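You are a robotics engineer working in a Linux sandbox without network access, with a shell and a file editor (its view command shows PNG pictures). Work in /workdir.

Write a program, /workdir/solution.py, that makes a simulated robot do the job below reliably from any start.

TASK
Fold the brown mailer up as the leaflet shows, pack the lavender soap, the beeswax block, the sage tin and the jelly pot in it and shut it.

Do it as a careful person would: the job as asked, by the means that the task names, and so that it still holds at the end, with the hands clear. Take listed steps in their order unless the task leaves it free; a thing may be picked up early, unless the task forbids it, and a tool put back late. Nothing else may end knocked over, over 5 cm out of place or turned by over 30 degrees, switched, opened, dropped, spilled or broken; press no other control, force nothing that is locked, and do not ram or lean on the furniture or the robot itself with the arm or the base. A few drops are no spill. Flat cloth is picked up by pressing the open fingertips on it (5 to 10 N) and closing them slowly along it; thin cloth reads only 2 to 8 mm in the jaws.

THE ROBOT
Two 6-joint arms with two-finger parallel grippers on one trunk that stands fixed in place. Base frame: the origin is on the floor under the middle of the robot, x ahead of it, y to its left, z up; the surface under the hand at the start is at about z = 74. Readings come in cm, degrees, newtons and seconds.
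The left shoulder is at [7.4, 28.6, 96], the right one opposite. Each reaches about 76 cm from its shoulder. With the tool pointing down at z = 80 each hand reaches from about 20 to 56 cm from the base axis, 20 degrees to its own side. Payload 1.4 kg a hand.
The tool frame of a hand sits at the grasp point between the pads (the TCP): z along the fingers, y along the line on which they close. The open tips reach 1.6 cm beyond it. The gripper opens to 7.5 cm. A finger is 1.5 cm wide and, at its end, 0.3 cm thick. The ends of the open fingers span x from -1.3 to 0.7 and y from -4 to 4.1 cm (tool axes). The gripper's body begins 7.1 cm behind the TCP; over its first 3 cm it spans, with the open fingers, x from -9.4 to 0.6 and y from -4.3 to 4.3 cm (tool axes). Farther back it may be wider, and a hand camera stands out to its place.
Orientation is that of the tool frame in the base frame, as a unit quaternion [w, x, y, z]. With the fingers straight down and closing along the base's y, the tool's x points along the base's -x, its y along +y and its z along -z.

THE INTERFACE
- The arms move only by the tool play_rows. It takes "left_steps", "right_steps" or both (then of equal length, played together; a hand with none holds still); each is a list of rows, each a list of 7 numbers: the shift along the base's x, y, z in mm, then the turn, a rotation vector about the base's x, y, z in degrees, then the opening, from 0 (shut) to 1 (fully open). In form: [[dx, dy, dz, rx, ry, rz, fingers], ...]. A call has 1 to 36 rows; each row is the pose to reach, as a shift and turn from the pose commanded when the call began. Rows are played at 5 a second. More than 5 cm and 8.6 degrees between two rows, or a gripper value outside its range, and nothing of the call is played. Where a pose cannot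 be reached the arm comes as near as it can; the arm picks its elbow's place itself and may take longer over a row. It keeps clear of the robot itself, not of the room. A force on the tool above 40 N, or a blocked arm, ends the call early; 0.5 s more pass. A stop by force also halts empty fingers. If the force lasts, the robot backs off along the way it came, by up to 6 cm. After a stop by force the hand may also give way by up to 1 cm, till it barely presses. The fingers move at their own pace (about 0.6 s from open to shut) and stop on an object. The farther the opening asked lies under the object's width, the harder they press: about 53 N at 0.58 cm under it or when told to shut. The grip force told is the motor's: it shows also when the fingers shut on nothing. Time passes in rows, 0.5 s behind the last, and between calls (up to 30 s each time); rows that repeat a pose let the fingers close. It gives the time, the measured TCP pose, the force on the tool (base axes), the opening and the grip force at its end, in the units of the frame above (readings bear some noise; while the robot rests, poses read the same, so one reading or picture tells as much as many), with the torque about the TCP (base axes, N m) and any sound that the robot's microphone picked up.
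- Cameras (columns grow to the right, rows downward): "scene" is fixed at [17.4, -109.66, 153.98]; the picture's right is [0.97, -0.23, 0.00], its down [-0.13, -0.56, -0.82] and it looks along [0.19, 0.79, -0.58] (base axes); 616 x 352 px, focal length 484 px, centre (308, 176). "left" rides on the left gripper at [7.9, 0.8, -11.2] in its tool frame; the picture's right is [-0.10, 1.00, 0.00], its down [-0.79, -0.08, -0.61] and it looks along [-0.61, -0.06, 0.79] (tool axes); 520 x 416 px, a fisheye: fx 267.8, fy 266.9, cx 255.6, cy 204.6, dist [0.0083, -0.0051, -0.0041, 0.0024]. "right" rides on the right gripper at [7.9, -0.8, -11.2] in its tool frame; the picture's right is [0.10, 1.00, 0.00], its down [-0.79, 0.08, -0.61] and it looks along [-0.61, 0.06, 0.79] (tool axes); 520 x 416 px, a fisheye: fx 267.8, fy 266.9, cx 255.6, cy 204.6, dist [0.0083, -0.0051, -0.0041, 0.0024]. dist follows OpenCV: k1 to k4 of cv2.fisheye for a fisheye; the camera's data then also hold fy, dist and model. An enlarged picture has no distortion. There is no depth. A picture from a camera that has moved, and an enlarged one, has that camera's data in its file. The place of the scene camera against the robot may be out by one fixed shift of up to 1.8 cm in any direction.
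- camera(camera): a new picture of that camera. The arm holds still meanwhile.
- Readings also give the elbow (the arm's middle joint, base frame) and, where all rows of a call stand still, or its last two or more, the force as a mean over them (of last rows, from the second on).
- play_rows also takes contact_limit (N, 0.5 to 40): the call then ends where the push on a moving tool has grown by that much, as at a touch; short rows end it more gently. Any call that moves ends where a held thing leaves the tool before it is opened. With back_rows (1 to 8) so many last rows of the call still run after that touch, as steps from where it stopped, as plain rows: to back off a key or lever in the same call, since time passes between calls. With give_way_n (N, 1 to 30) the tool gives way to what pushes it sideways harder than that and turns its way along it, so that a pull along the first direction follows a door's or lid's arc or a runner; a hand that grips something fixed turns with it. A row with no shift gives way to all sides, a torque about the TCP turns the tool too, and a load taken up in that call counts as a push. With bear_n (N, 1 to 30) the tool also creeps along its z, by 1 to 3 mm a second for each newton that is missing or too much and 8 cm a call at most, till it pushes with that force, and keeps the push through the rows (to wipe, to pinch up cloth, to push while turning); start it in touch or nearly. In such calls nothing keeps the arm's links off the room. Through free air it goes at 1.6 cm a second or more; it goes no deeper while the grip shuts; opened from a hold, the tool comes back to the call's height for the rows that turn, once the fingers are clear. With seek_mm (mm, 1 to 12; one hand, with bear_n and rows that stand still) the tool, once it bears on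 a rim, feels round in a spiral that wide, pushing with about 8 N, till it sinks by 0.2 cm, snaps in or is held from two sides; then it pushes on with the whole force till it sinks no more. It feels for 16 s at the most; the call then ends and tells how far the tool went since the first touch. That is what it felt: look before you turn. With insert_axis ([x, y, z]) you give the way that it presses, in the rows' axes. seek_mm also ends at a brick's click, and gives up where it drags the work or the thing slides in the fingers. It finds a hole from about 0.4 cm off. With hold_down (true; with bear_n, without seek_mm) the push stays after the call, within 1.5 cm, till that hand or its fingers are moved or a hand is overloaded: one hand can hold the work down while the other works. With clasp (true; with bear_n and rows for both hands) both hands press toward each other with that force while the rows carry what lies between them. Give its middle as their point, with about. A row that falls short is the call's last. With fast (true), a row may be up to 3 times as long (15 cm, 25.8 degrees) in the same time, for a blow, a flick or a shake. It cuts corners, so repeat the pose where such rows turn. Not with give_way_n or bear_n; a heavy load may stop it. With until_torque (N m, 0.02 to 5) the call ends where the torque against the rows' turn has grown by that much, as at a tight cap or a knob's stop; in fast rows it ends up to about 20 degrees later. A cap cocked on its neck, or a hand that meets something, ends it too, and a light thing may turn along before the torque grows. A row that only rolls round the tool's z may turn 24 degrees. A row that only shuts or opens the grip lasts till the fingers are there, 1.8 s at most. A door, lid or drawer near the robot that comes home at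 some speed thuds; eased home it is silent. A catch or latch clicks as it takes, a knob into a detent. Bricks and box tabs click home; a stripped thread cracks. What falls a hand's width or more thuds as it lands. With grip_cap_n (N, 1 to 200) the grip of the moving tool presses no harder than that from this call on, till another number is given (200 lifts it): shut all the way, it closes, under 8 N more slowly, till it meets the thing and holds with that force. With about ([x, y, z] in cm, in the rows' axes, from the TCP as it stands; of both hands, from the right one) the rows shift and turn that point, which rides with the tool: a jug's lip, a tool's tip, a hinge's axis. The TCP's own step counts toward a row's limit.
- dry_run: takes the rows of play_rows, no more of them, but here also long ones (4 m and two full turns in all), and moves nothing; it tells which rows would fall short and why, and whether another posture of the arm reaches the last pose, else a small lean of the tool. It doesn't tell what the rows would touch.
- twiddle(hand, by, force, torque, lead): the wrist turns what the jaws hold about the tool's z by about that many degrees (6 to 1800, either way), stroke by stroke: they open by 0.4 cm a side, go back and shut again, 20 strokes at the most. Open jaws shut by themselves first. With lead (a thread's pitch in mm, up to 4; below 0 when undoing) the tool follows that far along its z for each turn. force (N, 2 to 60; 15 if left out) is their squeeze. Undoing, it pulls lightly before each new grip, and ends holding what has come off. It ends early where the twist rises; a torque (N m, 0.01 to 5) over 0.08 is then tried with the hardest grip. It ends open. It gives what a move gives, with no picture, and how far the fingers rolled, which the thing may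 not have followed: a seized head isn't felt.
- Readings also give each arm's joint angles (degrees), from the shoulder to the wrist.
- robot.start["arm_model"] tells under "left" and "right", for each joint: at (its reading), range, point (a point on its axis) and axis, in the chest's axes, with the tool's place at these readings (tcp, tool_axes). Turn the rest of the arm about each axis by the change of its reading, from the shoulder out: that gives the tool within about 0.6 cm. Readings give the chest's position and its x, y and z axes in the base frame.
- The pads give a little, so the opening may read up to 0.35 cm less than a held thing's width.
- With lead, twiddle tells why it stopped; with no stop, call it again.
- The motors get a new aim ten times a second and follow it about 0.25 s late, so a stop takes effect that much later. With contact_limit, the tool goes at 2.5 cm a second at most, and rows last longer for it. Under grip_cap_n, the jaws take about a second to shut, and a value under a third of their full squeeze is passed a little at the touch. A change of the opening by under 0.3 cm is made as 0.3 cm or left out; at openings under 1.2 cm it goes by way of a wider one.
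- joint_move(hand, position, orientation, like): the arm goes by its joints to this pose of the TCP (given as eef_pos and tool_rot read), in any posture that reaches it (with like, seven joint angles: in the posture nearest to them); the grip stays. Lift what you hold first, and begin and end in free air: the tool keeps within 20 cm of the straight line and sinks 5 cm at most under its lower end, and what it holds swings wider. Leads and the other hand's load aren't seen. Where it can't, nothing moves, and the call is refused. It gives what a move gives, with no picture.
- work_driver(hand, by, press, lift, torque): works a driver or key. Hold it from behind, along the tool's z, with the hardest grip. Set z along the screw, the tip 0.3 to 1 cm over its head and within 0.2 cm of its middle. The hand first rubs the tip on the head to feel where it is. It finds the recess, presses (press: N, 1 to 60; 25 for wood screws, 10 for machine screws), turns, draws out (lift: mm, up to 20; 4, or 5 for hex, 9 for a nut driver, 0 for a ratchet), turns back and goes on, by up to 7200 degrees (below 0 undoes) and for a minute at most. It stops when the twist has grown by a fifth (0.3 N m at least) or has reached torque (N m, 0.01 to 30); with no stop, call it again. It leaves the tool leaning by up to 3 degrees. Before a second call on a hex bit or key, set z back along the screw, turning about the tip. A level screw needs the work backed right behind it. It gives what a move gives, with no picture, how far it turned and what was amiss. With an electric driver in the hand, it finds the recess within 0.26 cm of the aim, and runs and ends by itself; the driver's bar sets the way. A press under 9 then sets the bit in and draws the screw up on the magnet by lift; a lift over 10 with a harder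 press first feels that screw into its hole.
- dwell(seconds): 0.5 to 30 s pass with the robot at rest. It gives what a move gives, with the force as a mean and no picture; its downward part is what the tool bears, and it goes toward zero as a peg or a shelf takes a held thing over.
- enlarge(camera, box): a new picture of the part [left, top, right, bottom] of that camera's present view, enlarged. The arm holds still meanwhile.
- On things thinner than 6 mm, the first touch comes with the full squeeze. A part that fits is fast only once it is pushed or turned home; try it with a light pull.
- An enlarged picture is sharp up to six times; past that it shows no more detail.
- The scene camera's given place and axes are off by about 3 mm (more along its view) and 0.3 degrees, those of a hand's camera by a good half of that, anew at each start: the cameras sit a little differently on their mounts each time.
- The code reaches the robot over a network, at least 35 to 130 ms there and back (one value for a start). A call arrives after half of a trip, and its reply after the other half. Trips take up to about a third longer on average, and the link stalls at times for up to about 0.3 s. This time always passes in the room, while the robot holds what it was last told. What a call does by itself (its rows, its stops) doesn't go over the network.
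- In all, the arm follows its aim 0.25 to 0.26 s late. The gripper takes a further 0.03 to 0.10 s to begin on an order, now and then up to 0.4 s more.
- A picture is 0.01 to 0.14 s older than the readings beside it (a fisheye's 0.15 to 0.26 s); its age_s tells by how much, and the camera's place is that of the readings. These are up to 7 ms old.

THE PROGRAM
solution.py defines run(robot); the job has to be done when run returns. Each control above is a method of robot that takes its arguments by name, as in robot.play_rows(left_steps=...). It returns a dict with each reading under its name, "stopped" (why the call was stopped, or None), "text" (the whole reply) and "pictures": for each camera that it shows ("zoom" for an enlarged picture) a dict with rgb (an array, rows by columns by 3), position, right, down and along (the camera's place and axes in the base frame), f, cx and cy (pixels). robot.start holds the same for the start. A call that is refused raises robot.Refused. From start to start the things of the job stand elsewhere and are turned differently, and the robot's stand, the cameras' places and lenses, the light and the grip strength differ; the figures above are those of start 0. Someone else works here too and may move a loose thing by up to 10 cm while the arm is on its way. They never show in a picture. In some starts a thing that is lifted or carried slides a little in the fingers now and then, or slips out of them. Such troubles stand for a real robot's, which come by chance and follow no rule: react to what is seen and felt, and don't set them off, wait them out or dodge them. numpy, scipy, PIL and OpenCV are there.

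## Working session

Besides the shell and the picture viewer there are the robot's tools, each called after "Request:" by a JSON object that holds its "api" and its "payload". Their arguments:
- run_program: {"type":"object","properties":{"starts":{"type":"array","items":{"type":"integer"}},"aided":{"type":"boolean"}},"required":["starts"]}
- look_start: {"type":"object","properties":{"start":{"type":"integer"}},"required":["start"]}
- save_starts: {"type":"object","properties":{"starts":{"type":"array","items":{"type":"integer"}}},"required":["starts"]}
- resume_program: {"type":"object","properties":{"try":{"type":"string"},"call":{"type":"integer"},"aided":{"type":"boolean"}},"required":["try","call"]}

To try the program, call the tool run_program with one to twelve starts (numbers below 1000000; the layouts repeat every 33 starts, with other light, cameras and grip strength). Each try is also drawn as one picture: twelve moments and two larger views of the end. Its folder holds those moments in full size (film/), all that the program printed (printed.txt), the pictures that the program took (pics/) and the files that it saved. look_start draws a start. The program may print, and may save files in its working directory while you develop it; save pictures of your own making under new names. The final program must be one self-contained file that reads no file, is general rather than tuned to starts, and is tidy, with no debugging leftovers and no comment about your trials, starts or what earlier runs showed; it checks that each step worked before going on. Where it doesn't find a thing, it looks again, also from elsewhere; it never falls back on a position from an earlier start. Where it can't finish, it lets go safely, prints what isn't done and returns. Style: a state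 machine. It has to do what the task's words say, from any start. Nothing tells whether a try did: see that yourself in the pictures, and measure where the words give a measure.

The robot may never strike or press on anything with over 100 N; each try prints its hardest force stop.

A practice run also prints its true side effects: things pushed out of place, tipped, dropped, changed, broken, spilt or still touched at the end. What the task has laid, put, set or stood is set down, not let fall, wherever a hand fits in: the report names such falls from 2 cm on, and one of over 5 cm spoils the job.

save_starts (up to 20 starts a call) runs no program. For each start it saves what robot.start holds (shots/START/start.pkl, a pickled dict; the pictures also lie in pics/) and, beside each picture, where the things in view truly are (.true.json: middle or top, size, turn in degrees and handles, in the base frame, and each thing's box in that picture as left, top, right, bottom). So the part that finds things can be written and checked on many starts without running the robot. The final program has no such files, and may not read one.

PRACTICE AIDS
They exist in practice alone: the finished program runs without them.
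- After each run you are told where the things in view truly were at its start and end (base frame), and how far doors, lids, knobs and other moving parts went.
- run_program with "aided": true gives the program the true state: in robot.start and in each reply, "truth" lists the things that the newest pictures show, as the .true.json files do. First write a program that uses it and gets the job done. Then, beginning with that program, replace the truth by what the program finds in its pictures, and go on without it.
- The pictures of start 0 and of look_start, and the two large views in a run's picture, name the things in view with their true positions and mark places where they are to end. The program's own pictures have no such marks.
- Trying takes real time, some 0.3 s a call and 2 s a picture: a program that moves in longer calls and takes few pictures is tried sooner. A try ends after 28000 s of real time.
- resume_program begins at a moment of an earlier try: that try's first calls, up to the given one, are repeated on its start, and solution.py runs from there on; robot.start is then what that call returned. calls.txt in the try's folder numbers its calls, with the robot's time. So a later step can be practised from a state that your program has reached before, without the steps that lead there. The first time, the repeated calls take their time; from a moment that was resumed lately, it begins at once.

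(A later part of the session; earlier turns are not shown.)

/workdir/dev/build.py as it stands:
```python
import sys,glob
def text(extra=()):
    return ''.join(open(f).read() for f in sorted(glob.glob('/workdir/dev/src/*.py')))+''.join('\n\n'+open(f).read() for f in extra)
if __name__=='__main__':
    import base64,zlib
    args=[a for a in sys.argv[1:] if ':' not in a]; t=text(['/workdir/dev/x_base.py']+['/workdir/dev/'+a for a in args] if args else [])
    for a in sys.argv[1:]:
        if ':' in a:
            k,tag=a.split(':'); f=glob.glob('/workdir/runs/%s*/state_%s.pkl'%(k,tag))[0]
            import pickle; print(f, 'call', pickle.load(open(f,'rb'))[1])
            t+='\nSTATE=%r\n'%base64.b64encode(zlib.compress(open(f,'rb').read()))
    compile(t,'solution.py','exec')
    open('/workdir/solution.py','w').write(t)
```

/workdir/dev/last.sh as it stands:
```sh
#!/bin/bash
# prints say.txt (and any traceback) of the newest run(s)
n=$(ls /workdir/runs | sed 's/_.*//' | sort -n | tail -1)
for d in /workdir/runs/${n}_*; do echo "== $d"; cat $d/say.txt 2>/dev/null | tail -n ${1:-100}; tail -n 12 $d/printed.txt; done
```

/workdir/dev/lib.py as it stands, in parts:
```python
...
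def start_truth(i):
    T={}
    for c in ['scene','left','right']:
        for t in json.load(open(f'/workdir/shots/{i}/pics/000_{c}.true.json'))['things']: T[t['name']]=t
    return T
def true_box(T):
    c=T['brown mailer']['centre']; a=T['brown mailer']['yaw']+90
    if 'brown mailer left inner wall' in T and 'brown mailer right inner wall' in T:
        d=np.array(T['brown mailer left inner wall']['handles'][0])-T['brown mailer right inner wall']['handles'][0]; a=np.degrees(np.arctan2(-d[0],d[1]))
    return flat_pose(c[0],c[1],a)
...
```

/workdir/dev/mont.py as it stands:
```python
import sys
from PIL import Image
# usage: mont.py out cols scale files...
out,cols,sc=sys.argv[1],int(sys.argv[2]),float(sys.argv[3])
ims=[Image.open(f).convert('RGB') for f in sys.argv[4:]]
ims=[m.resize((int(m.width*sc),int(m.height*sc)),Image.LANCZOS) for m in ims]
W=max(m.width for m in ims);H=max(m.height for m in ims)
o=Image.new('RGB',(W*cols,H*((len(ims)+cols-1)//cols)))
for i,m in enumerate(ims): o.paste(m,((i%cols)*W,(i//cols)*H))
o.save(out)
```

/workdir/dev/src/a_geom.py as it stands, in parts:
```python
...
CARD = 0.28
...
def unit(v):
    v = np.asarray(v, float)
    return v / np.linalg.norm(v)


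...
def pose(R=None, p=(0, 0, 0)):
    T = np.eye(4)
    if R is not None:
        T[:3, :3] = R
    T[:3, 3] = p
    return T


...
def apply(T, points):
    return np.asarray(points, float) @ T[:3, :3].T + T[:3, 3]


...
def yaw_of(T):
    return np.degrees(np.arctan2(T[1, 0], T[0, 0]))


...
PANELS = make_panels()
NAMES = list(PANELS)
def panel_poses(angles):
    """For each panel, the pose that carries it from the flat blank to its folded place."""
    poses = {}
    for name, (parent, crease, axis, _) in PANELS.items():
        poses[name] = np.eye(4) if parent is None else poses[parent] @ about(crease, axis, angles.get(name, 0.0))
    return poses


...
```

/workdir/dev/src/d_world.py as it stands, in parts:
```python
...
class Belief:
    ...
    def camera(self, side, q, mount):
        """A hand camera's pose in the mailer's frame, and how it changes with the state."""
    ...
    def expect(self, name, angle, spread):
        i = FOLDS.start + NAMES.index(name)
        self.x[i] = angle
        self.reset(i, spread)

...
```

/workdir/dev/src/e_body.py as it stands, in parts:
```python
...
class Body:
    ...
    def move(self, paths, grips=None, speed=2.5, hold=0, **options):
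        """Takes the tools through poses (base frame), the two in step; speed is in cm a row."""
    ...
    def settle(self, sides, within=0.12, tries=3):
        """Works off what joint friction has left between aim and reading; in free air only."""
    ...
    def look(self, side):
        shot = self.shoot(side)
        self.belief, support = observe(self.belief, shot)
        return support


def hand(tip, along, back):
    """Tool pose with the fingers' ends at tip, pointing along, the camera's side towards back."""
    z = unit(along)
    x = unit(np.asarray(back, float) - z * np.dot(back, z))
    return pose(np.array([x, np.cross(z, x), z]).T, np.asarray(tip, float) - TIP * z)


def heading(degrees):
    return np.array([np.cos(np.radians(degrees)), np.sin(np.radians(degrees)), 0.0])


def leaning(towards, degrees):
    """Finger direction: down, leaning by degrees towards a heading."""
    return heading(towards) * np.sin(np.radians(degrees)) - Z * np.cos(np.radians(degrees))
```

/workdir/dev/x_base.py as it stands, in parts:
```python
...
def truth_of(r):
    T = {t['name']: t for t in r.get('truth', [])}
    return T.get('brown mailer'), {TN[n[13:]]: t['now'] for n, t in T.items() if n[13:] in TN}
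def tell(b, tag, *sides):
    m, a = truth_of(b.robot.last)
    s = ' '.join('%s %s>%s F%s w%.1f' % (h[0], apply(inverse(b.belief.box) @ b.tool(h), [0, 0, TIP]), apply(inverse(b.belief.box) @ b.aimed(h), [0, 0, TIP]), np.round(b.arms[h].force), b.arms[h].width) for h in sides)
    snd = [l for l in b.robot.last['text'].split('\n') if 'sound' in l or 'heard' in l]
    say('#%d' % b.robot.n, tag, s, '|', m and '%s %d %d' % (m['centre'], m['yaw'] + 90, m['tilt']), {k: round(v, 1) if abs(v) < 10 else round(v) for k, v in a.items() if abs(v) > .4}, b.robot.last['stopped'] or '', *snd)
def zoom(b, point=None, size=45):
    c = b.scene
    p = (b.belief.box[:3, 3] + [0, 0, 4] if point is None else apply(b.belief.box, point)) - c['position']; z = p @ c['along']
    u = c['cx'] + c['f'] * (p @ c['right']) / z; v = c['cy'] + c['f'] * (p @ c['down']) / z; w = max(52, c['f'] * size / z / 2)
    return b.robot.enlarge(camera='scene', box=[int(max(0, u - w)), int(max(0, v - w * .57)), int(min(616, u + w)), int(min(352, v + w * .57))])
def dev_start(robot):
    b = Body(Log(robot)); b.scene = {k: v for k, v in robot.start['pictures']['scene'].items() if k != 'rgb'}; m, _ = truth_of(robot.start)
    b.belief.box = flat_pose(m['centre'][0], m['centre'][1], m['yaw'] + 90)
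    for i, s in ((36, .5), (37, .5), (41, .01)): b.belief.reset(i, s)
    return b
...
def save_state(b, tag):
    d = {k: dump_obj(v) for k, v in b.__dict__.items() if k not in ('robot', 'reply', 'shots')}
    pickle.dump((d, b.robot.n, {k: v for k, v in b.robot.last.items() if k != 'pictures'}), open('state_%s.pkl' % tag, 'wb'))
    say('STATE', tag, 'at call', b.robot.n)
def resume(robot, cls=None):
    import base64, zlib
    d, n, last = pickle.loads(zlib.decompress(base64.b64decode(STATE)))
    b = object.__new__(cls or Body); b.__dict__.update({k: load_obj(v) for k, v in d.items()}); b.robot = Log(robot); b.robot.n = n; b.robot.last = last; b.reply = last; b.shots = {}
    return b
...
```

Request:
{"api": "resume_program", "payload": {"try": "015_start2", "call": 129, "aided": true}}

```text
start 2: the program ran to its end; ended at 266 s after 27 calls; force stops 0; side effects: gift box front is still touched; picture: runs/016_start2/film.png
truly, at the start (base frame, cm): brown mailer middle [43.6, -7.6, 74.1], turned -81.0 degrees; lavender soap middle [62.1, -25.6, 75.2], turned -52.0 degrees; brown mailer inside top [44.0, -7.5, 74.3], turned -81.0 degrees; beeswax block middle [33.9, 19.3, 75.0], turned -5.0 degrees; sage tin middle [41.8, 31.8, 75.2], turned 102.0 degrees; jelly pot middle [50.3, -38.9, 75.9], turned 173.0 degrees; brown mailer left front ear middle [32.7, 3.1, 74.1], turned to -0.0 degrees (shut 90.0, open 0.0); brown mailer front wall middle [34.4, -9.0, 74.1], turned to 0.0 degrees (shut 90.0, open 0.0); brown mailer right front ear middle [36.4, -21.1, 74.1], turned to -0.0 degrees (shut 90.0, open 0.0); brown mailer left wall top middle [41.1, 8.7, 74.1], turned to 0.0 degrees (shut 90.0, open 0.0); brown mailer left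 outer wall middle [41.6, 5.3, 74.1], turned to 0.0 degrees (shut 90.0, open 0.0); brown mailer left inner wall middle [40.5, 12.1, 74.1], turned to 0.0 degrees (shut 90.0, open 0.0); brown mailer right outer wall middle [45.6, -20.4, 74.1], turned to 0.0 degrees (shut 90.0, open 0.0); brown mailer right wall top middle [46.1, -23.9, 74.1], turned to 0.0 degrees (shut 90.0, open 0.0); brown mailer right inner wall middle [46.6, -27.3, 74.1], turned to 0.0 degrees (shut 90.0, open 0.0); brown mailer left back ear middle [50.8, 5.9, 74.1], turned to 0.0 degrees (shut 90.0, open 0.0)
truly, at the end (base frame, cm): brown mailer middle [43.6, -7.2, 74.2], turned -81.0 degrees; lavender soap middle [62.1, -25.6, 75.2], turned -52.0 degrees; brown mailer inside top [44.0, -7.1, 74.3], turned -81.0 degrees; beeswax block middle [33.9, 19.3, 75.0], turned -5.0 degrees; sage tin middle [41.8, 31.8, 75.2], turned 102.0 degrees; jelly pot middle [50.3, -38.9, 75.9], turned 173.0 degrees; brown mailer left front ear middle [32.6, 3.2, 75.3], turned to 25.3 degrees (shut 90.0, open 0.0); brown mailer front wall middle [34.4, -8.6, 74.1], turned to 0.0 degrees (shut 90.0, open 0.0); brown mailer right front ear middle [36.4, -20.7, 74.2], turned to 0.0 degrees (shut 90.0, open 0.0); brown mailer left wall top middle [41.0, 9.1, 74.2], turned to -0.0 degrees (shut 90.0, open 0.0); brown mailer left outer wall middle [41.5, 5.7, 74.2], turned to -0.0 degrees (shut 90.0, open 0.0); brown mailer left inner wall middle [40.4, 12.5, 74.2], turned to 0.0 degrees (shut 90.0, open 0.0); brown mailer right outer wall middle [45.6, -20.0, 74.2], turned to 0.0 degrees (shut 90.0, open 0.0); brown mailer right wall top middle [46.2, -23.5, 74.2], turned to -0.0 degrees (shut 90.0, open 0.0); brown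 mailer right inner wall middle [46.7, -26.8, 74.2], turned to -0.0 degrees (shut 90.0, open 0.0); brown mailer back wall middle [52.8, -5.7, 74.2], turned to -0.0 degrees (shut 90.0, open 0.0)
truly, parts that move: brown mailer left front ear turns from 90 (shut) to 0 (open) degrees: -0 at the start, -0 to 61.2 on the way, 25.3 at the end; brown mailer front wall turns from 90 (shut) to 0 (open) degrees: 0 at the start, 0 to 0 on the way, 0 at the end; brown mailer right front ear turns from 90 (shut) to 0 (open) degrees: -0 at the start, -0 to -0 on the way, 0 at the end; brown mailer left wall top turns from 90 (shut) to 0 (open) degrees: 0 at the start, 0 to 0 on the way, -0 at the end; brown mailer left outer wall turns from 90 (shut) to 0 (open) degrees: 0 at the start, 0 to 0 on the way, -0 at the end; brown mailer left inner wall turns from 90 (shut) to 0 (open) degrees: 0 at the start, 0 to 0 on the way, 0 at the end; brown mailer right outer wall turns from 90 (shut) to 0 (open) degrees: 0 at the start, 0 to 0 on the way, 0 at the end; brown mailer right wall top turns from 90 (shut) to 0 (open) degrees: 0 at the start, 0 to 0 on the way, -0 at the end
```

```bash
cd /workdir; dev/last.sh
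```

```text
== /workdir/runs/016_start2
#132 push l [-8.9 11.5  2.6]>[-8.8 11.   3. ] F[ 1.  1. -1.] w0.0 | [43.6, -7.3, 74.2] 9 0 {'frontearL': 61} 
#134 released l [-9.1 15.2  2.8]>[-8.8 15.   3. ] F[ 2. -1. -1.] w0.0 | [43.6, -7.3, 74.2] 9 0 {'frontearL': 30} 
#135 later  | [43.6, -7.3, 74.2] 9 0 {'frontearL': 30} 
#136 push l [-8.7  9.7  4.3]>[-8.8  9.5  4.3] F[-2.  2.  1.] w0.0 | [43.6, -7.3, 74.2] 9 0 {'frontearL': 30} 
#138 released l [-9.  15.3  2.7]>[-8.8 15.   3. ] F[ 2. -1. -1.] w0.0 | [43.6, -7.3, 74.2] 9 0 {'frontearL': 26} 
#139 later  | [43.6, -7.3, 74.2] 9 0 {'frontearL': 26} 
#140 push l [-8.8  8.6  4.1]>[-8.8  8.5  4. ] F[-3.  2. -0.] w0.0 | [43.6, -7.3, 74.2] 9 0 {'frontearL': 26} 
#142 released l [-9.2 15.6  2.5]>[-8.8 15.   3. ] F[ 2. -2. -1.] w0.0 | [43.6, -7.3, 74.2] 9 0 {'frontearL': 26} 
#143 later  | [43.6, -7.3, 74.2] 9 0 {'frontearL': 26} 
#144 push l [-8.8  7.6  4.1]>[-8.8  7.5  4. ] F[-2.  2.  2.] w0.0 | [43.6, -7.3, 74.2] 9 0 {'frontearL': 26} 
#146 released l [-9.  15.4  2.6]>[-8.8 15.   3. ] F[ 2. -2. -2.] w0.0 | [43.6, -7.3, 74.2] 9 0 {'frontearL': 25} 
#147 later  | [43.6, -7.2, 74.2] 9 0 {'frontearL': 25} 
#148 push l [-8.7  6.   2.6]>[-8.8  6.   2.5] F[-2.  3. -1.] w0.0 | [43.6, -7.2, 74.2] 9 0 {'frontearL': 25} 
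#150 released l [-9.  15.2  2.7]>[-8.8 15.   3. ] F[ 2. -1. -1.] w0.0 | [43.6, -7.2, 74.2] 9 0 {'frontearL': 25} 
#151 later  | [43.6, -7.2, 74.2] 9 0 {'frontearL': 25} 
#152 push l [-8.8  5.5  0.4]>[-8.8  5.3  0.3] F[-2.  3.  2.] w0.0 | [43.6, -7.2, 74.2] 9 0 {'frontearL': 25} 
#154 released l [-9.2 15.5  2.5]>[-8.8 15.   3. ] F[ 2. -1. -2.] w0.0 | [43.6, -7.2, 74.2] 9 0 {'frontearL': 25} 
#155 later  | [43.6, -7.2, 74.2] 9 0 {'frontearL': 25} 
STATE b at call 156
```

```bash
cd /workdir/dev; cat > x_e5.py <<'EOF'
def run(robot):
    b = resume(robot)
    B = lambda T: b.belief.box @ T
    def F(v, z, lean=12, w=0):
        T = hand([-8.8, v, z], leaning(-90, lean), heading(180))
        s = np.sign(T[1, 1])
        return B(T @ pose(p=[0, -s * w / 2, 0]))
    b.move({'left': [F(17, 3, 45), F(16.5, .3, 45)]}, {'left': 0})
    path = [(13, .5, 45), (12, 2.3, 40), (11, 3, 30), (9.7, 4, 20), (8.2, 4, 15), (6.8, 3.2, 15), (5.8, 2, 15), (5.2, -0.6, 15)]
    for n in (4, 5, 6, 7, 8, 8):
        b.move({'left': [F(*p) for p in path[:n]]}, speed=.6); tell(b, 'push', 'left')
        b.robot.dwell(seconds=2); b.robot.camera(camera='left'); tell(b, 'held')
        b.move({'left': [F(*p) for p in path[n - 2:0:-1]] + [F(15, 2, 40)]}, speed=1); b.robot.camera(camera='left'); tell(b, 'released', 'left')
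        b.robot.dwell(seconds=10); tell(b, 'later')
    zoom(b)
    save_state(b, 'b')
EOF
python3 build.py x_e5.py 015:b
```

```text
/workdir/runs/015_start2/state_b.pkl call 129
```

Request:
{"api": "resume_program", "payload": {"try": "015_start2", "call": 129, "aided": true}}

```text
start 2: the program ran to its end; ended at 300 s after 38 calls; force stops 0; side effects: gift box front is still touched; picture: runs/017_start2/film.png
truly, at the start (base frame, cm): brown mailer middle [43.6, -7.6, 74.1], turned -81.0 degrees; lavender soap middle [62.1, -25.6, 75.2], turned -52.0 degrees; brown mailer inside top [44.0, -7.5, 74.3], turned -81.0 degrees; beeswax block middle [33.9, 19.3, 75.0], turned -5.0 degrees; sage tin middle [41.8, 31.8, 75.2], turned 102.0 degrees; jelly pot middle [50.3, -38.9, 75.9], turned 173.0 degrees; brown mailer left front ear middle [32.7, 3.1, 74.1], turned to -0.0 degrees (shut 90.0, open 0.0); brown mailer front wall middle [34.4, -9.0, 74.1], turned to 0.0 degrees (shut 90.0, open 0.0); brown mailer right front ear middle [36.4, -21.1, 74.1], turned to -0.0 degrees (shut 90.0, open 0.0); brown mailer left wall top middle [41.1, 8.7, 74.1], turned to 0.0 degrees (shut 90.0, open 0.0); brown mailer left outer wall middle [41.6, 5.3, 74.1], turned to 0.0 degrees (shut 90.0, open 0.0); brown mailer left inner wall middle [40.5, 12.1, 74.1], turned to 0.0 degrees (shut 90.0, open 0.0); brown mailer right outer wall middle [45.6, -20.4, 74.1], turned to 0.0 degrees (shut 90.0, open 0.0); brown mailer right wall top middle [46.1, -23.9, 74.1], turned to 0.0 degrees (shut 90.0, open 0.0); brown mailer right inner wall middle [46.6, -27.3, 74.1], turned to 0.0 degrees (shut 90.0, open 0.0); brown mailer left back ear middle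 [50.8, 5.9, 74.1], turned to 0.0 degrees (shut 90.0, open 0.0)
truly, at the end (base frame, cm): brown mailer middle [43.6, -7.2, 74.2], turned -81.0 degrees; lavender soap middle [62.1, -25.6, 75.2], turned -52.0 degrees; brown mailer inside top [44.0, -7.1, 74.3], turned -81.0 degrees; beeswax block middle [33.9, 19.3, 75.0], turned -5.0 degrees; sage tin middle [41.8, 31.8, 75.2], turned 102.0 degrees; jelly pot middle [50.3, -38.9, 75.9], turned 173.0 degrees; brown mailer front wall middle [34.4, -8.6, 74.1], turned to 0.0 degrees (shut 90.0, open 0.0); brown mailer left front ear middle [33.1, 0.2, 76.8], turned to 102.8 degrees (shut 90.0, open 0.0); brown mailer right front ear middle [36.4, -20.7, 74.2], turned to 0.0 degrees (shut 90.0, open 0.0); brown mailer left wall top middle [40.9, 9.1, 74.2], turned to -0.0 degrees (shut 90.0, open 0.0); brown mailer left outer wall middle [41.5, 5.7, 74.2], turned to -0.0 degrees (shut 90.0, open 0.0); brown mailer left inner wall middle [40.4, 12.5, 74.2], turned to 0.0 degrees (shut 90.0, open 0.0); brown mailer right outer wall middle [45.6, -20.0, 74.2], turned to 0.0 degrees (shut 90.0, open 0.0); brown mailer right wall top middle [46.2, -23.4, 74.2], turned to -0.0 degrees (shut 90.0, open 0.0); brown mailer right inner wall middle [46.7, -26.8, 74.2], turned to -0.0 degrees (shut 90.0, open 0.0); brown mailer back wall middle [52.8, -5.7, 74.2], turned to -0.0 degrees (shut 90.0, open 0.0)
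truly, parts that move: brown mailer left front ear turns from 90 (shut) to 0 (open) degrees: -0 at the start, -0 to 172 on the way, 102.8 at the end; brown mailer front wall turns from 90 (shut) to 0 (open) degrees: 0 at the start, 0 to 0 on the way, 0 at the end; brown mailer right front ear turns from 90 (shut) to 0 (open) degrees: -0 at the start, -0 to -0 on the way, 0 at the end; brown mailer left wall top turns from 90 (shut) to 0 (open) degrees: 0 at the start, 0 to 0 on the way, -0 at the end; brown mailer left outer wall turns from 90 (shut) to 0 (open) degrees: 0 at the start, 0 to 0 on the way, -0 at the end; brown mailer left inner wall turns from 90 (shut) to 0 (open) degrees: 0 at the start, 0 to 0 on the way, 0 at the end; brown mailer right outer wall turns from 90 (shut) to 0 (open) degrees: 0 at the start, 0 to 0 on the way, 0 at the end; brown mailer right wall top turns from 90 (shut) to 0 (open) degrees: 0 at the start, 0 to 0 on the way, -0 at the end
```

```bash
cd /workdir; dev/last.sh
```

```text
== /workdir/runs/017_start2
#131 push l [-8.8 10.2  3.8]>[-8.8  9.7  4. ] F[-3.  4.  0.] w0.0 | [43.6, -7.3, 74.2] 9 0 {'frontearL': 81} 
#133 held  | [43.6, -7.3, 74.2] 9 0 {'frontearL': 80} 
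#135 released l [-9.  15.1  1.6]>[-8.8 15.   2. ] F[ 2. -1. -2.] w0.0 | [43.6, -7.3, 74.2] 9 0 {'frontearL': 43} 
#136 later  | [43.6, -7.3, 74.2] 9 0 {'frontearL': 43} 
#137 push l [-8.7  8.7  3.9]>[-8.8  8.2  4. ] F[-1.  3.  1.] w0.0 | [43.6, -7.3, 74.2] 9 0 {'frontearL': 104} 
#139 held  | [43.6, -7.3, 74.2] 9 0 {'frontearL': 102} 
#141 released l [-9.3 15.3  1.5]>[-8.8 15.   2. ] F[ 2. -1. -1.] w0.0 | [43.6, -7.3, 74.2] 9 0 {'frontearL': 56} 
#142 later  | [43.6, -7.3, 74.2] 9 0 {'frontearL': 56} 
#143 push l [-8.8  7.3  3.2]>[-8.8  6.8  3.2] F[-2.  3.  1.] w0.0 | [43.6, -7.3, 74.2] 9 0 {'frontearL': 128} 
#145 held  | [43.6, -7.3, 74.2] 9 0 {'frontearL': 128} 
#147 released l [-9.  15.1  1.7]>[-8.8 15.   2. ] F[ 2. -1. -2.] w0.0 | [43.6, -7.3, 74.2] 9 0 {'frontearL': 71} 
#148 later  | [43.6, -7.2, 74.2] 9 0 {'frontearL': 71} 
#149 push l [-8.7  6.1  2.1]>[-8.8  5.8  2. ] F[-2.  4.  1.] w0.0 | [43.6, -7.2, 74.2] 9 0 {'frontearL': 151} 
#151 held  | [43.6, -7.2, 74.2] 9 0 {'frontearL': 152} 
#153 released l [-9.3 15.3  1.5]>[-8.8 15.   2. ] F[ 2. -2. -2.] w0.0 | [43.6, -7.2, 74.2] 9 0 {'frontearL': 86} 
#154 later  | [43.6, -7.2, 74.2] 9 0 {'frontearL': 86} 
#155 push l [-8.7  5.5  0.8]>[-8.8  5.2 -0.6] F[-3.  5.  9.] w0.0 | [43.6, -7.2, 74.2] 9 0 {'frontearL': 172} 
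#157 held  | [43.6, -7.2, 74.2] 9 0 {'frontearL': 172} 
#159 released l [-9.  15.2  1.6]>[-8.8 15.   2. ] F[ 1. -2. -1.] w0.0 | [43.6, -7.2, 74.2] 9 0 {'frontearL': 100} 
#160 later  | [43.6, -7.2, 74.2] 9 0 {'frontearL': 100} 
#161 push l [-8.7  5.5  0.8]>[-8.8  5.2 -0.6] F[-4.  5.  9.] w0.0 | [43.6, -7.2, 74.2] 9 0 {'frontearL': 172} 
#163 held  | [43.6, -7.2, 74.2] 9 0 {'frontearL': 172} 
#165 released l [-8.9 15.1  1.6]>[-8.8 15.   2. ] F[ 2. -2. -2.] w0.0 | [43.6, -7.2, 74.2] 9 0 {'frontearL': 103} 
#166 later  | [43.6, -7.2, 74.2] 9 0 {'frontearL': 103} 
STATE b at call 167
```

```bash
cd /workdir/dev
cat > t6.py <<'EOF'
from lib import *
import lib
ims=[]
for i in range(33):
    T=start_truth(i); B=true_box(T); s=''
    im=np.full((300,330,3),255,np.uint8); px=lambda p:(int(165-p[1]*3),int(290-p[0]*3.2))
    for n in NAMES:
        o=apply(B,np.c_[PANELS[n][3],np.zeros(len(PANELS[n][3]))]); cv2.polylines(im,[np.array([px(p) for p in o])],True,(40,90,140),1)
    for n,c in (('lavender soap',(200,80,160)),('beeswax block',(0,180,230)),('sage tin',(60,160,60)),('jelly pot',(30,30,160))):
        if n in T:
            p=T[n].get('centre'); cv2.circle(im,px(p),9,c,-1); s+=' %s(%.0f,%.0f)'%(n[0],p[0],p[1])
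    for sg in(1,-1): cv2.circle(im,px((6,30*sg)),8,(0,0,0),-1)
    cv2.line(im,px((36,-50)),px((36,50)),(220,220,220));cv2.line(im,px((0,0)),px((90,0)),(220,220,220))
    cv2.putText(im,str(i),(5,20),0,.7,(0,0,0),2); cv2.rectangle(im,(0,0),(329,299),(150,150,150)); ims.append(im)
    print(i,'%.0f %.0f %.0f'%(B[0,3],B[1,3],yaw_of(B)),s,[k for k in T if not k.startswith('brown') and k not in('lavender soap','beeswax block','sage tin','jelly pot')])
ims+=[ims[0]*0+255]*2
cv2.imwrite('m.png',cv2.resize(np.vstack([np.hstack(ims[r*7:r*7+7]) for r in range(5)]),None,fx=.75,fy=.75,interpolation=cv2.INTER_AREA))
EOF
python3 t6.py
```

```text
0 40 -10 18  l(48,-37) b(29,24) s(48,27) j(33,-30) []
1 43 7 -6  l(64,-29) b(60,27) s(56,45) j(35,-33) []
2 44 -8 9  l(62,-26) b(34,19) s(42,32) j(50,-39) []
3 34 5 -28  l(53,-24) b(30,34) s(60,22) j(35,-25) []
4 36 3 -29  l(52,-26) b(57,26) s(36,28) j(41,-36) []
5 44 -1 -28  l(62,-34) b(69,11) s(38,23) j(38,-37) []
6 40 -5 -3  l(31,-41) b(65,16) s(56,15) j(58,-30) []
7 37 -0 5  l(52,-28) b(51,22) s(26,39) j(23,-29) []
8 45 -6 -22  l(54,-36) b(59,21) s(35,27) j(36,-32) []
9 39 8 6  l(48,-24) b(64,29) s(37,48) j(55,-7) []
10 35 4 -28  l(60,-22) b(54,28) s(23,25) j(25,-32) []
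11 44 6 35  l(59,-25) b(42,31) s(33,32) j(50,-32) []
12 28 -1 26  l(51,-15) b(48,33) s(26,39) j(21,-24) []
13 36 -9 -17  l(57,-31) b(40,29) s(30,25) j(51,-39) []
14 44 2 9  l(60,-13) b(50,40) s(41,39) j(49,-30) []
15 34 0 1  l(55,-24) b(43,37) s(65,21) j(64,-22) []
16 46 -11 32  l(60,-34) b(52,20) s(37,20) j(47,-43) []
17 43 -4 -2  l(63,-26) b(51,27) s(33,27) j(36,-35) []
18 38 -2 -35  l(34,-33) b(43,35) s(31,23) j(24,-25) []
19 41 -0 12  l(66,-16) b(47,25) s(29,30) j(46,-28) []
20 38 -4 10  l(63,-34) b(43,20) s(63,20) j(54,-29) []
21 46 -15 -27  l(51,-42) b(52,15) s(56,25) j(40,-43) []
22 40 4 -15  l(46,-19) b(35,43) s(68,22) j(60,-24) []
23 35 -15 -22  l(26,-41) b(40,26) s(30,12) j(44,-43) []
24 32 -7 -16  l(50,-34) b(52,13) s(31,21) j(41,-40) []
25 36 16 -115  l(26,-21) b(49,40) s(27,44) j(34,-27) []
26 43 4 -28  l(62,-20) b(41,28) s(58,33) j(47,-32) []
27 32 1 -11  l(44,-35) b(52,25) s(35,32) j(65,-23) []
28 32 1 -16  l(49,-32) b(50,26) s(23,34) j(65,-26) []
29 28 7 11  l(38,-22) b(37,30) s(43,41) j(27,-23) []
30 34 5 -9  l(48,-18) b(27,44) s(56,32) j(57,-14) []
31 39 7 -19  l(42,-30) b(50,39) s(59,27) j(54,-29) []
32 42 -8 14  l(63,-28) b(47,24) s(32,29) j(39,-44) []
```

View /workdir/dev/m.png

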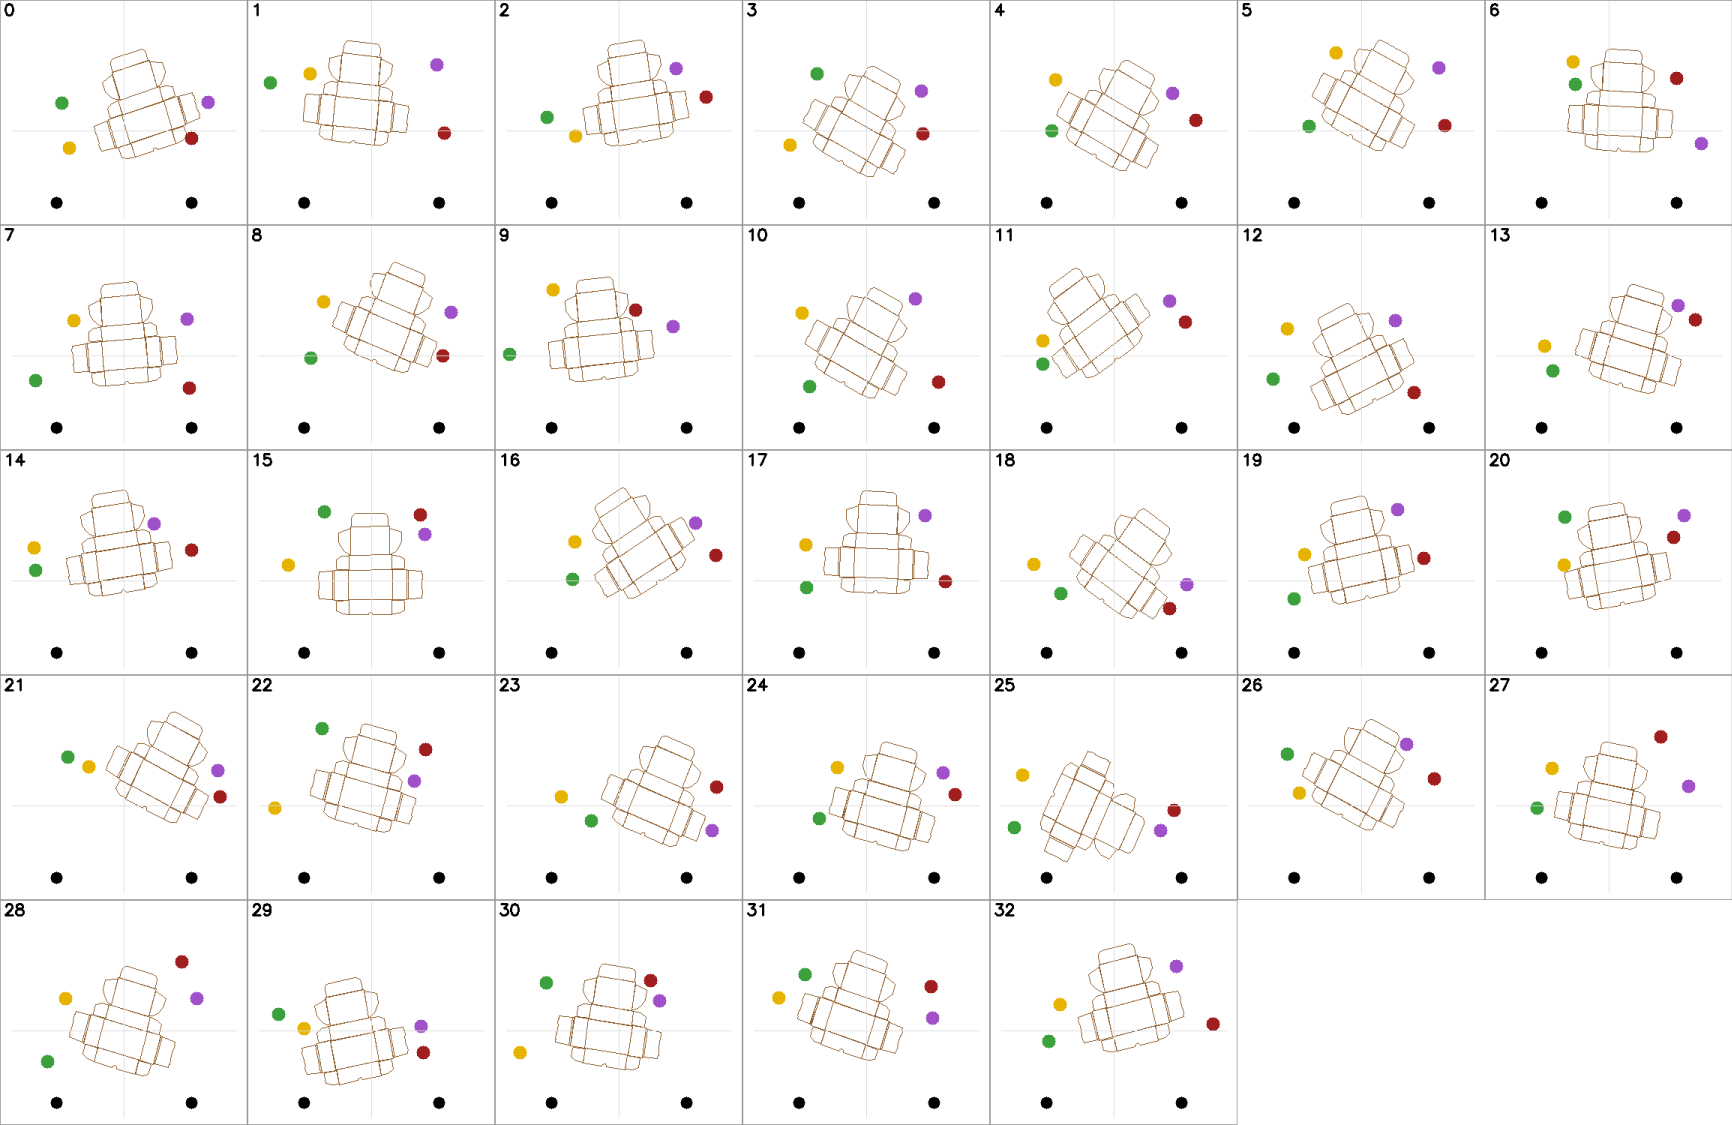

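```bash
cd /workdir/dev; cat > x_h.py <<'EOF'
def pad(tip, along, back, push, width):
    T = hand(tip, along, back)
    return T @ pose(p=[0, np.sign(T[:3, 1] @ push) * width / 2, 0])
def ear_grip(s, phi, psi, alpha=35, r=4.0, a=2.8):
    T = panel_poses({'back': phi, 'backearL': psi, 'backearR': psi})['backear' + ('L' if s > 0 else 'R')]
    out = np.cos(np.radians(alpha)) * s * Y + np.sin(np.radians(alpha)) * X
    return T @ hand([6.15 + r, s * (9.5 + a), CARD / 2], -out, -X)
def dirn(u, v):
    "finger direction leaning by u degrees toward +u and v toward +v"
    return unit([np.tan(np.radians(u)), np.tan(np.radians(v)), -1])
def go(b, paths, grips=None, **kw):
    return b.move({h: [b.belief.box @ T for T in (p if isinstance(p, list) else [p])] for h, p in paths.items()}, grips, **kw)
def sync(b, spread=3):
    m, a = truth_of(b.robot.last)
    for k, v in a.items(): b.belief.expect(k, v, spread if abs(v) > 1 else .2)
EOF
cat > x_e6.py <<'EOF'
def run(robot):
    b = dev_start(robot)
    go(b, {'left': hand([-2, 12, 16], dirn(0, -10), heading(160)), 'right': hand([-2, -12, 16], dirn(0, 10), heading(200))})
    b.look('left'); b.look('right')
    H = lambda z: hand([4, -5, z], dirn(5, 25), heading(-120))
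    L = lambda v, z, lean=28: pad([8.8, v, z], dirn(0, -lean), -X, -Y, 4)
    go(b, {'left': L(16.5, 2), 'right': H(3)}, {'left': 4, 'right': 0}); b.settle(['left', 'right']); b.look('right'); b.look('left')
    go(b, {'right': H(-3)}, speed=.7); tell(b, 'hold', 'right')
    go(b, {'left': L(16.2, -.35)}, speed=.5); tell(b, 'down', 'left')
    go(b, {'left': [L(12.4, -.3), L(12.4, 2), L(12.2, 3.5)]}, speed=.4); tell(b, 'lifted', 'left'); zoom(b)
    go(b, {'left': ear_grip(1, 3, 52)}, {'left': [2.0]}, speed=.5); tell(b, 'round', 'left'); b.robot.camera(camera='left')
    go(b, {'left': ear_grip(1, 3, 52)}, {'left': 0}, hold=5, grip_cap_n=30); tell(b, 'shut', 'left'); zoom(b)
    go(b, {'right': [H(0.5), H(4), hand([-2, -24, 14], dirn(0, 15), heading(200))]}); tell(b, 'free', 'left')
    save_state(b, 'a')
    path = [(3, 52), (30, 42), (60, 22), (85, 2), (110, -6), (135, -15), (156, -22)]
    for (p0, s0), (p1, s1) in zip(path, path[1:]):
        go(b, {'left': [ear_grip(1, p0 + (p1 - p0) * t, s0 + (s1 - s0) * t) for t in (.33, .66, 1)]}, speed=1.5); zoom(b); tell(b, 'turn %d %d' % (p1, s1), 'left')
    go(b, {'left': [ear_grip(1, p, s) for p, s in ((145, -18), (135, -15), (122, -10), (110, -6), (100, -2), (90, 0))]}, speed=1.5); tell(b, 'back', 'left')
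    go(b, {'left': ear_grip(1, 90, 0)}, {'left': 3}, hold=3); tell(b, 'open', 'left')
    go(b, {'left': ear_grip(1, 90, 0) @ pose(p=[0, 0, -7])}); zoom(b); tell(b, 'away', 'left')
    save_state(b, 'b')
EOF
python3 build.py x_h.py x_e6.py
```

```text
(no output)
```

Request:
{"api": "run_program", "payload": {"starts": [15], "aided": true}}

```text
start 15: the program crashed; ended at 15 s after 13 calls; force stops 0; side effects: gift box is still touched; picture: runs/018_start15/film.png
truly, at the start (base frame, cm): brown mailer middle [34.4, 0.3, 74.1], turned -90.0 degrees; lavender soap middle [55.4, -23.8, 75.2], turned -66.0 degrees; brown mailer inside top [34.8, 0.3, 74.3], turned -90.0 degrees; beeswax block middle [42.8, 37.0, 75.0], turned -31.0 degrees; sage tin middle [64.9, 20.8, 75.2], turned 13.0 degrees; jelly pot middle [63.5, -21.9, 75.9], turned -15.0 degrees; brown mailer left outer wall middle [34.3, 13.3, 74.1], turned to 0.0 degrees (shut 90.0, open 0.0); brown mailer right outer wall middle [34.5, -12.7, 74.1], turned to 0.0 degrees (shut 90.0, open 0.0); brown mailer left wall top middle [34.3, 16.8, 74.1], turned to 0.0 degrees (shut 90.0, open 0.0); brown mailer left front ear middle [25.2, 12.5, 74.1], turned to -0.0 degrees (shut 90.0, open 0.0); brown mailer right wall top middle [34.5, -16.1, 74.1], turned to 0.0 degrees (shut 90.0, open 0.0); brown mailer right front ear middle [25.3, -12.0, 74.1], turned to -0.0 degrees (shut 90.0, open 0.0); brown mailer left inner wall middle [34.3, 20.3, 74.1], turned to 0.0 degrees (shut 90.0, open 0.0); brown mailer right inner wall middle [34.6, -19.6, 74.1], turned to 0.0 degrees (shut 90.0, open 0.0); brown mailer right back ear middle [43.7, -11.8, 74.1], turned to 0.0 degrees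 (shut 90.0, open 0.0); brown mailer front wall middle [25.1, 0.3, 74.1], turned to 0.0 degrees (shut 90.0, open 0.0)
truly, at the end (base frame, cm): brown mailer middle [34.4, 0.4, 74.1], turned -90.0 degrees; lavender soap middle [55.4, -23.8, 75.2], turned -66.0 degrees; brown mailer inside top [34.8, 0.4, 74.3], turned -90.0 degrees; beeswax block middle [42.8, 37.0, 75.0], turned -31.0 degrees; sage tin middle [64.9, 20.8, 75.2], turned 13.0 degrees; jelly pot middle [63.5, -21.9, 75.9], turned -15.0 degrees; brown mailer left back ear middle [43.5, 12.7, 74.3], turned to 2.2 degrees (shut 90.0, open 0.0); brown mailer back wall middle [43.7, 0.4, 74.1], turned to 0.0 degrees (shut 90.0, open 0.0); brown mailer right back ear middle [43.7, -11.8, 74.1], turned to 0.0 degrees (shut 90.0, open 0.0); brown mailer right outer wall middle [34.5, -12.6, 74.1], turned to 0.0 degrees (shut 90.0, open 0.0); brown mailer left outer wall middle [34.3, 13.4, 74.2], turned to 0.0 degrees (shut 90.0, open 0.0); brown mailer left wall top middle [34.3, 16.8, 74.2], turned to -0.0 degrees (shut 90.0, open 0.0); brown mailer left lid wing middle [52.9, 11.5, 74.2], turned to -0.0 degrees (shut 90.0, open 0.0); brown mailer right wall top middle [34.6, -16.1, 74.2], turned to -0.0 degrees (shut 90.0, open 0.0); brown mailer left inner wall middle [34.3, 20.3, 74.2], turned to -0.0 degrees (shut 90.0, open 0.0); brown mailer right inner wall middle [34.6, -19.6, 74.2], turned to -0.0 degrees (shut 90.0, open 0.0)
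truly, parts that move: brown mailer left outer wall turns from 90 (shut) to 0 (open) degrees: 0 at the start, 0 to 0 on the way, 0 at the end; brown mailer right outer wall turns from 90 (shut) to 0 (open) degrees: 0 at the start, 0 to 0 on the way, 0 at the end; brown mailer left wall top turns from 90 (shut) to 0 (open) degrees: 0 at the start, 0 to 0 on the way, -0 at the end; brown mailer left front ear turns from 90 (shut) to 0 (open) degrees: -0 at the start, -0 to -0 on the way, -0 at the end; brown mailer right wall top turns from 90 (shut) to 0 (open) degrees: 0 at the start, 0 to 0 on the way, -0 at the end; brown mailer right front ear turns from 90 (shut) to 0 (open) degrees: -0 at the start, -0 to -0 on the way, -0 at the end; brown mailer left inner wall turns from 90 (shut) to 0 (open) degrees: 0 at the start, 0 to 0 on the way, -0 at the end; brown mailer right inner wall turns from 90 (shut) to 0 (open) degrees: 0 at the start, 0 to 0 on the way, -0 at the end
Traceback (most recent call last):
  File "solution.py", line 769, in run
    go(b, {'left': ear_grip(1, 3, 52)}, {'left': [2.0]}, speed=.5); tell(b, 'round', 'left'); b.robot.camera(camera='left')
    ~~^^^^^^^^^^^^^^^^^^^^^^^^^^^^^^^^^^^^^^^^^^^^^^^^^^^^^^^^^^^^
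  File "solution.py", line 753, in go
    return b.move({h: [b.belief.box @ T for T in (p if isinstance(p, list) else [p])] for h, p in paths.items()}, grips, **kw)
           ~~~~~~^^^^^^^^^^^^^^^^^^^^^^^^^^^^^^^^^^^^^^^^^^^^^^^^^^^^^^^^^^^^^^^^^^^^^^^^^^^^^^^^^^^^^^^^^^^^^^^^^^^^^^^^^^^^^
  File "solution.py", line 633, in move
    raise Trouble(f'the {side} hand cannot reach {np.round(path[i + 1][:3, 3], 1)}')
<run_path>.Trouble: the left hand cannot reach [44.9 12.3 77.6]
```

```bash
cd /workdir; dev/last.sh; cat > dev/pics.sh <<'EOF'
#!/bin/bash
# montage of pictures of the newest run: pics.sh pattern cols scale [tail n]
n=$(ls /workdir/runs | sed 's/_.*//' | sort -n | tail -1)
cd /workdir/dev; python3 mont.py m.png ${2:-3} ${3:-1} $(ls /workdir/runs/${n}_*/pics/*${1}*.png | sort -V | tail -n ${4:-12})
EOF
chmod +x dev/pics.sh; dev/pics.sh zoom 3 0.8
```

```text
== /workdir/runs/018_start15
#10 hold r [ 4.1 -5.1  0.4]>[ 4. -5. -3.] F[-5. -7. 23.] w0.0 | [34.4, 0.3, 74.1] 0 0 {} 
#11 down l [ 8.8 14.3  1. ]>[ 8.7 14.5  0.6] F[1. 2. 6.] w4.0 | [34.4, 0.4, 74.1] 0 0 {} 
#12 lifted l [ 8.7 11.2  3.5]>[ 8.8 10.5  4.4] F[ 0. -1. -2.] w4.0 | [34.4, 0.4, 74.1] 0 0 {'backearL': 2.2} 
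  File "<frozen runpy>", line 88, in _run_code
  File "solution.py", line 769, in run
    go(b, {'left': ear_grip(1, 3, 52)}, {'left': [2.0]}, speed=.5); tell(b, 'round', 'left'); b.robot.camera(camera='left')
    ~~^^^^^^^^^^^^^^^^^^^^^^^^^^^^^^^^^^^^^^^^^^^^^^^^^^^^^^^^^^^^
  File "solution.py", line 753, in go
    return b.move({h: [b.belief.box @ T for T in (p if isinstance(p, list) else [p])] for h, p in paths.items()}, grips, **kw)
           ~~~~~~^^^^^^^^^^^^^^^^^^^^^^^^^^^^^^^^^^^^^^^^^^^^^^^^^^^^^^^^^^^^^^^^^^^^^^^^^^^^^^^^^^^^^^^^^^^^^^^^^^^^^^^^^^^^^
  File "solution.py", line 633, in move
    raise Trouble(f'the {side} hand cannot reach {np.round(path[i + 1][:3, 3], 1)}')
<run_path>.Trouble: the left hand cannot reach [44.9 12.3 77.6]
```

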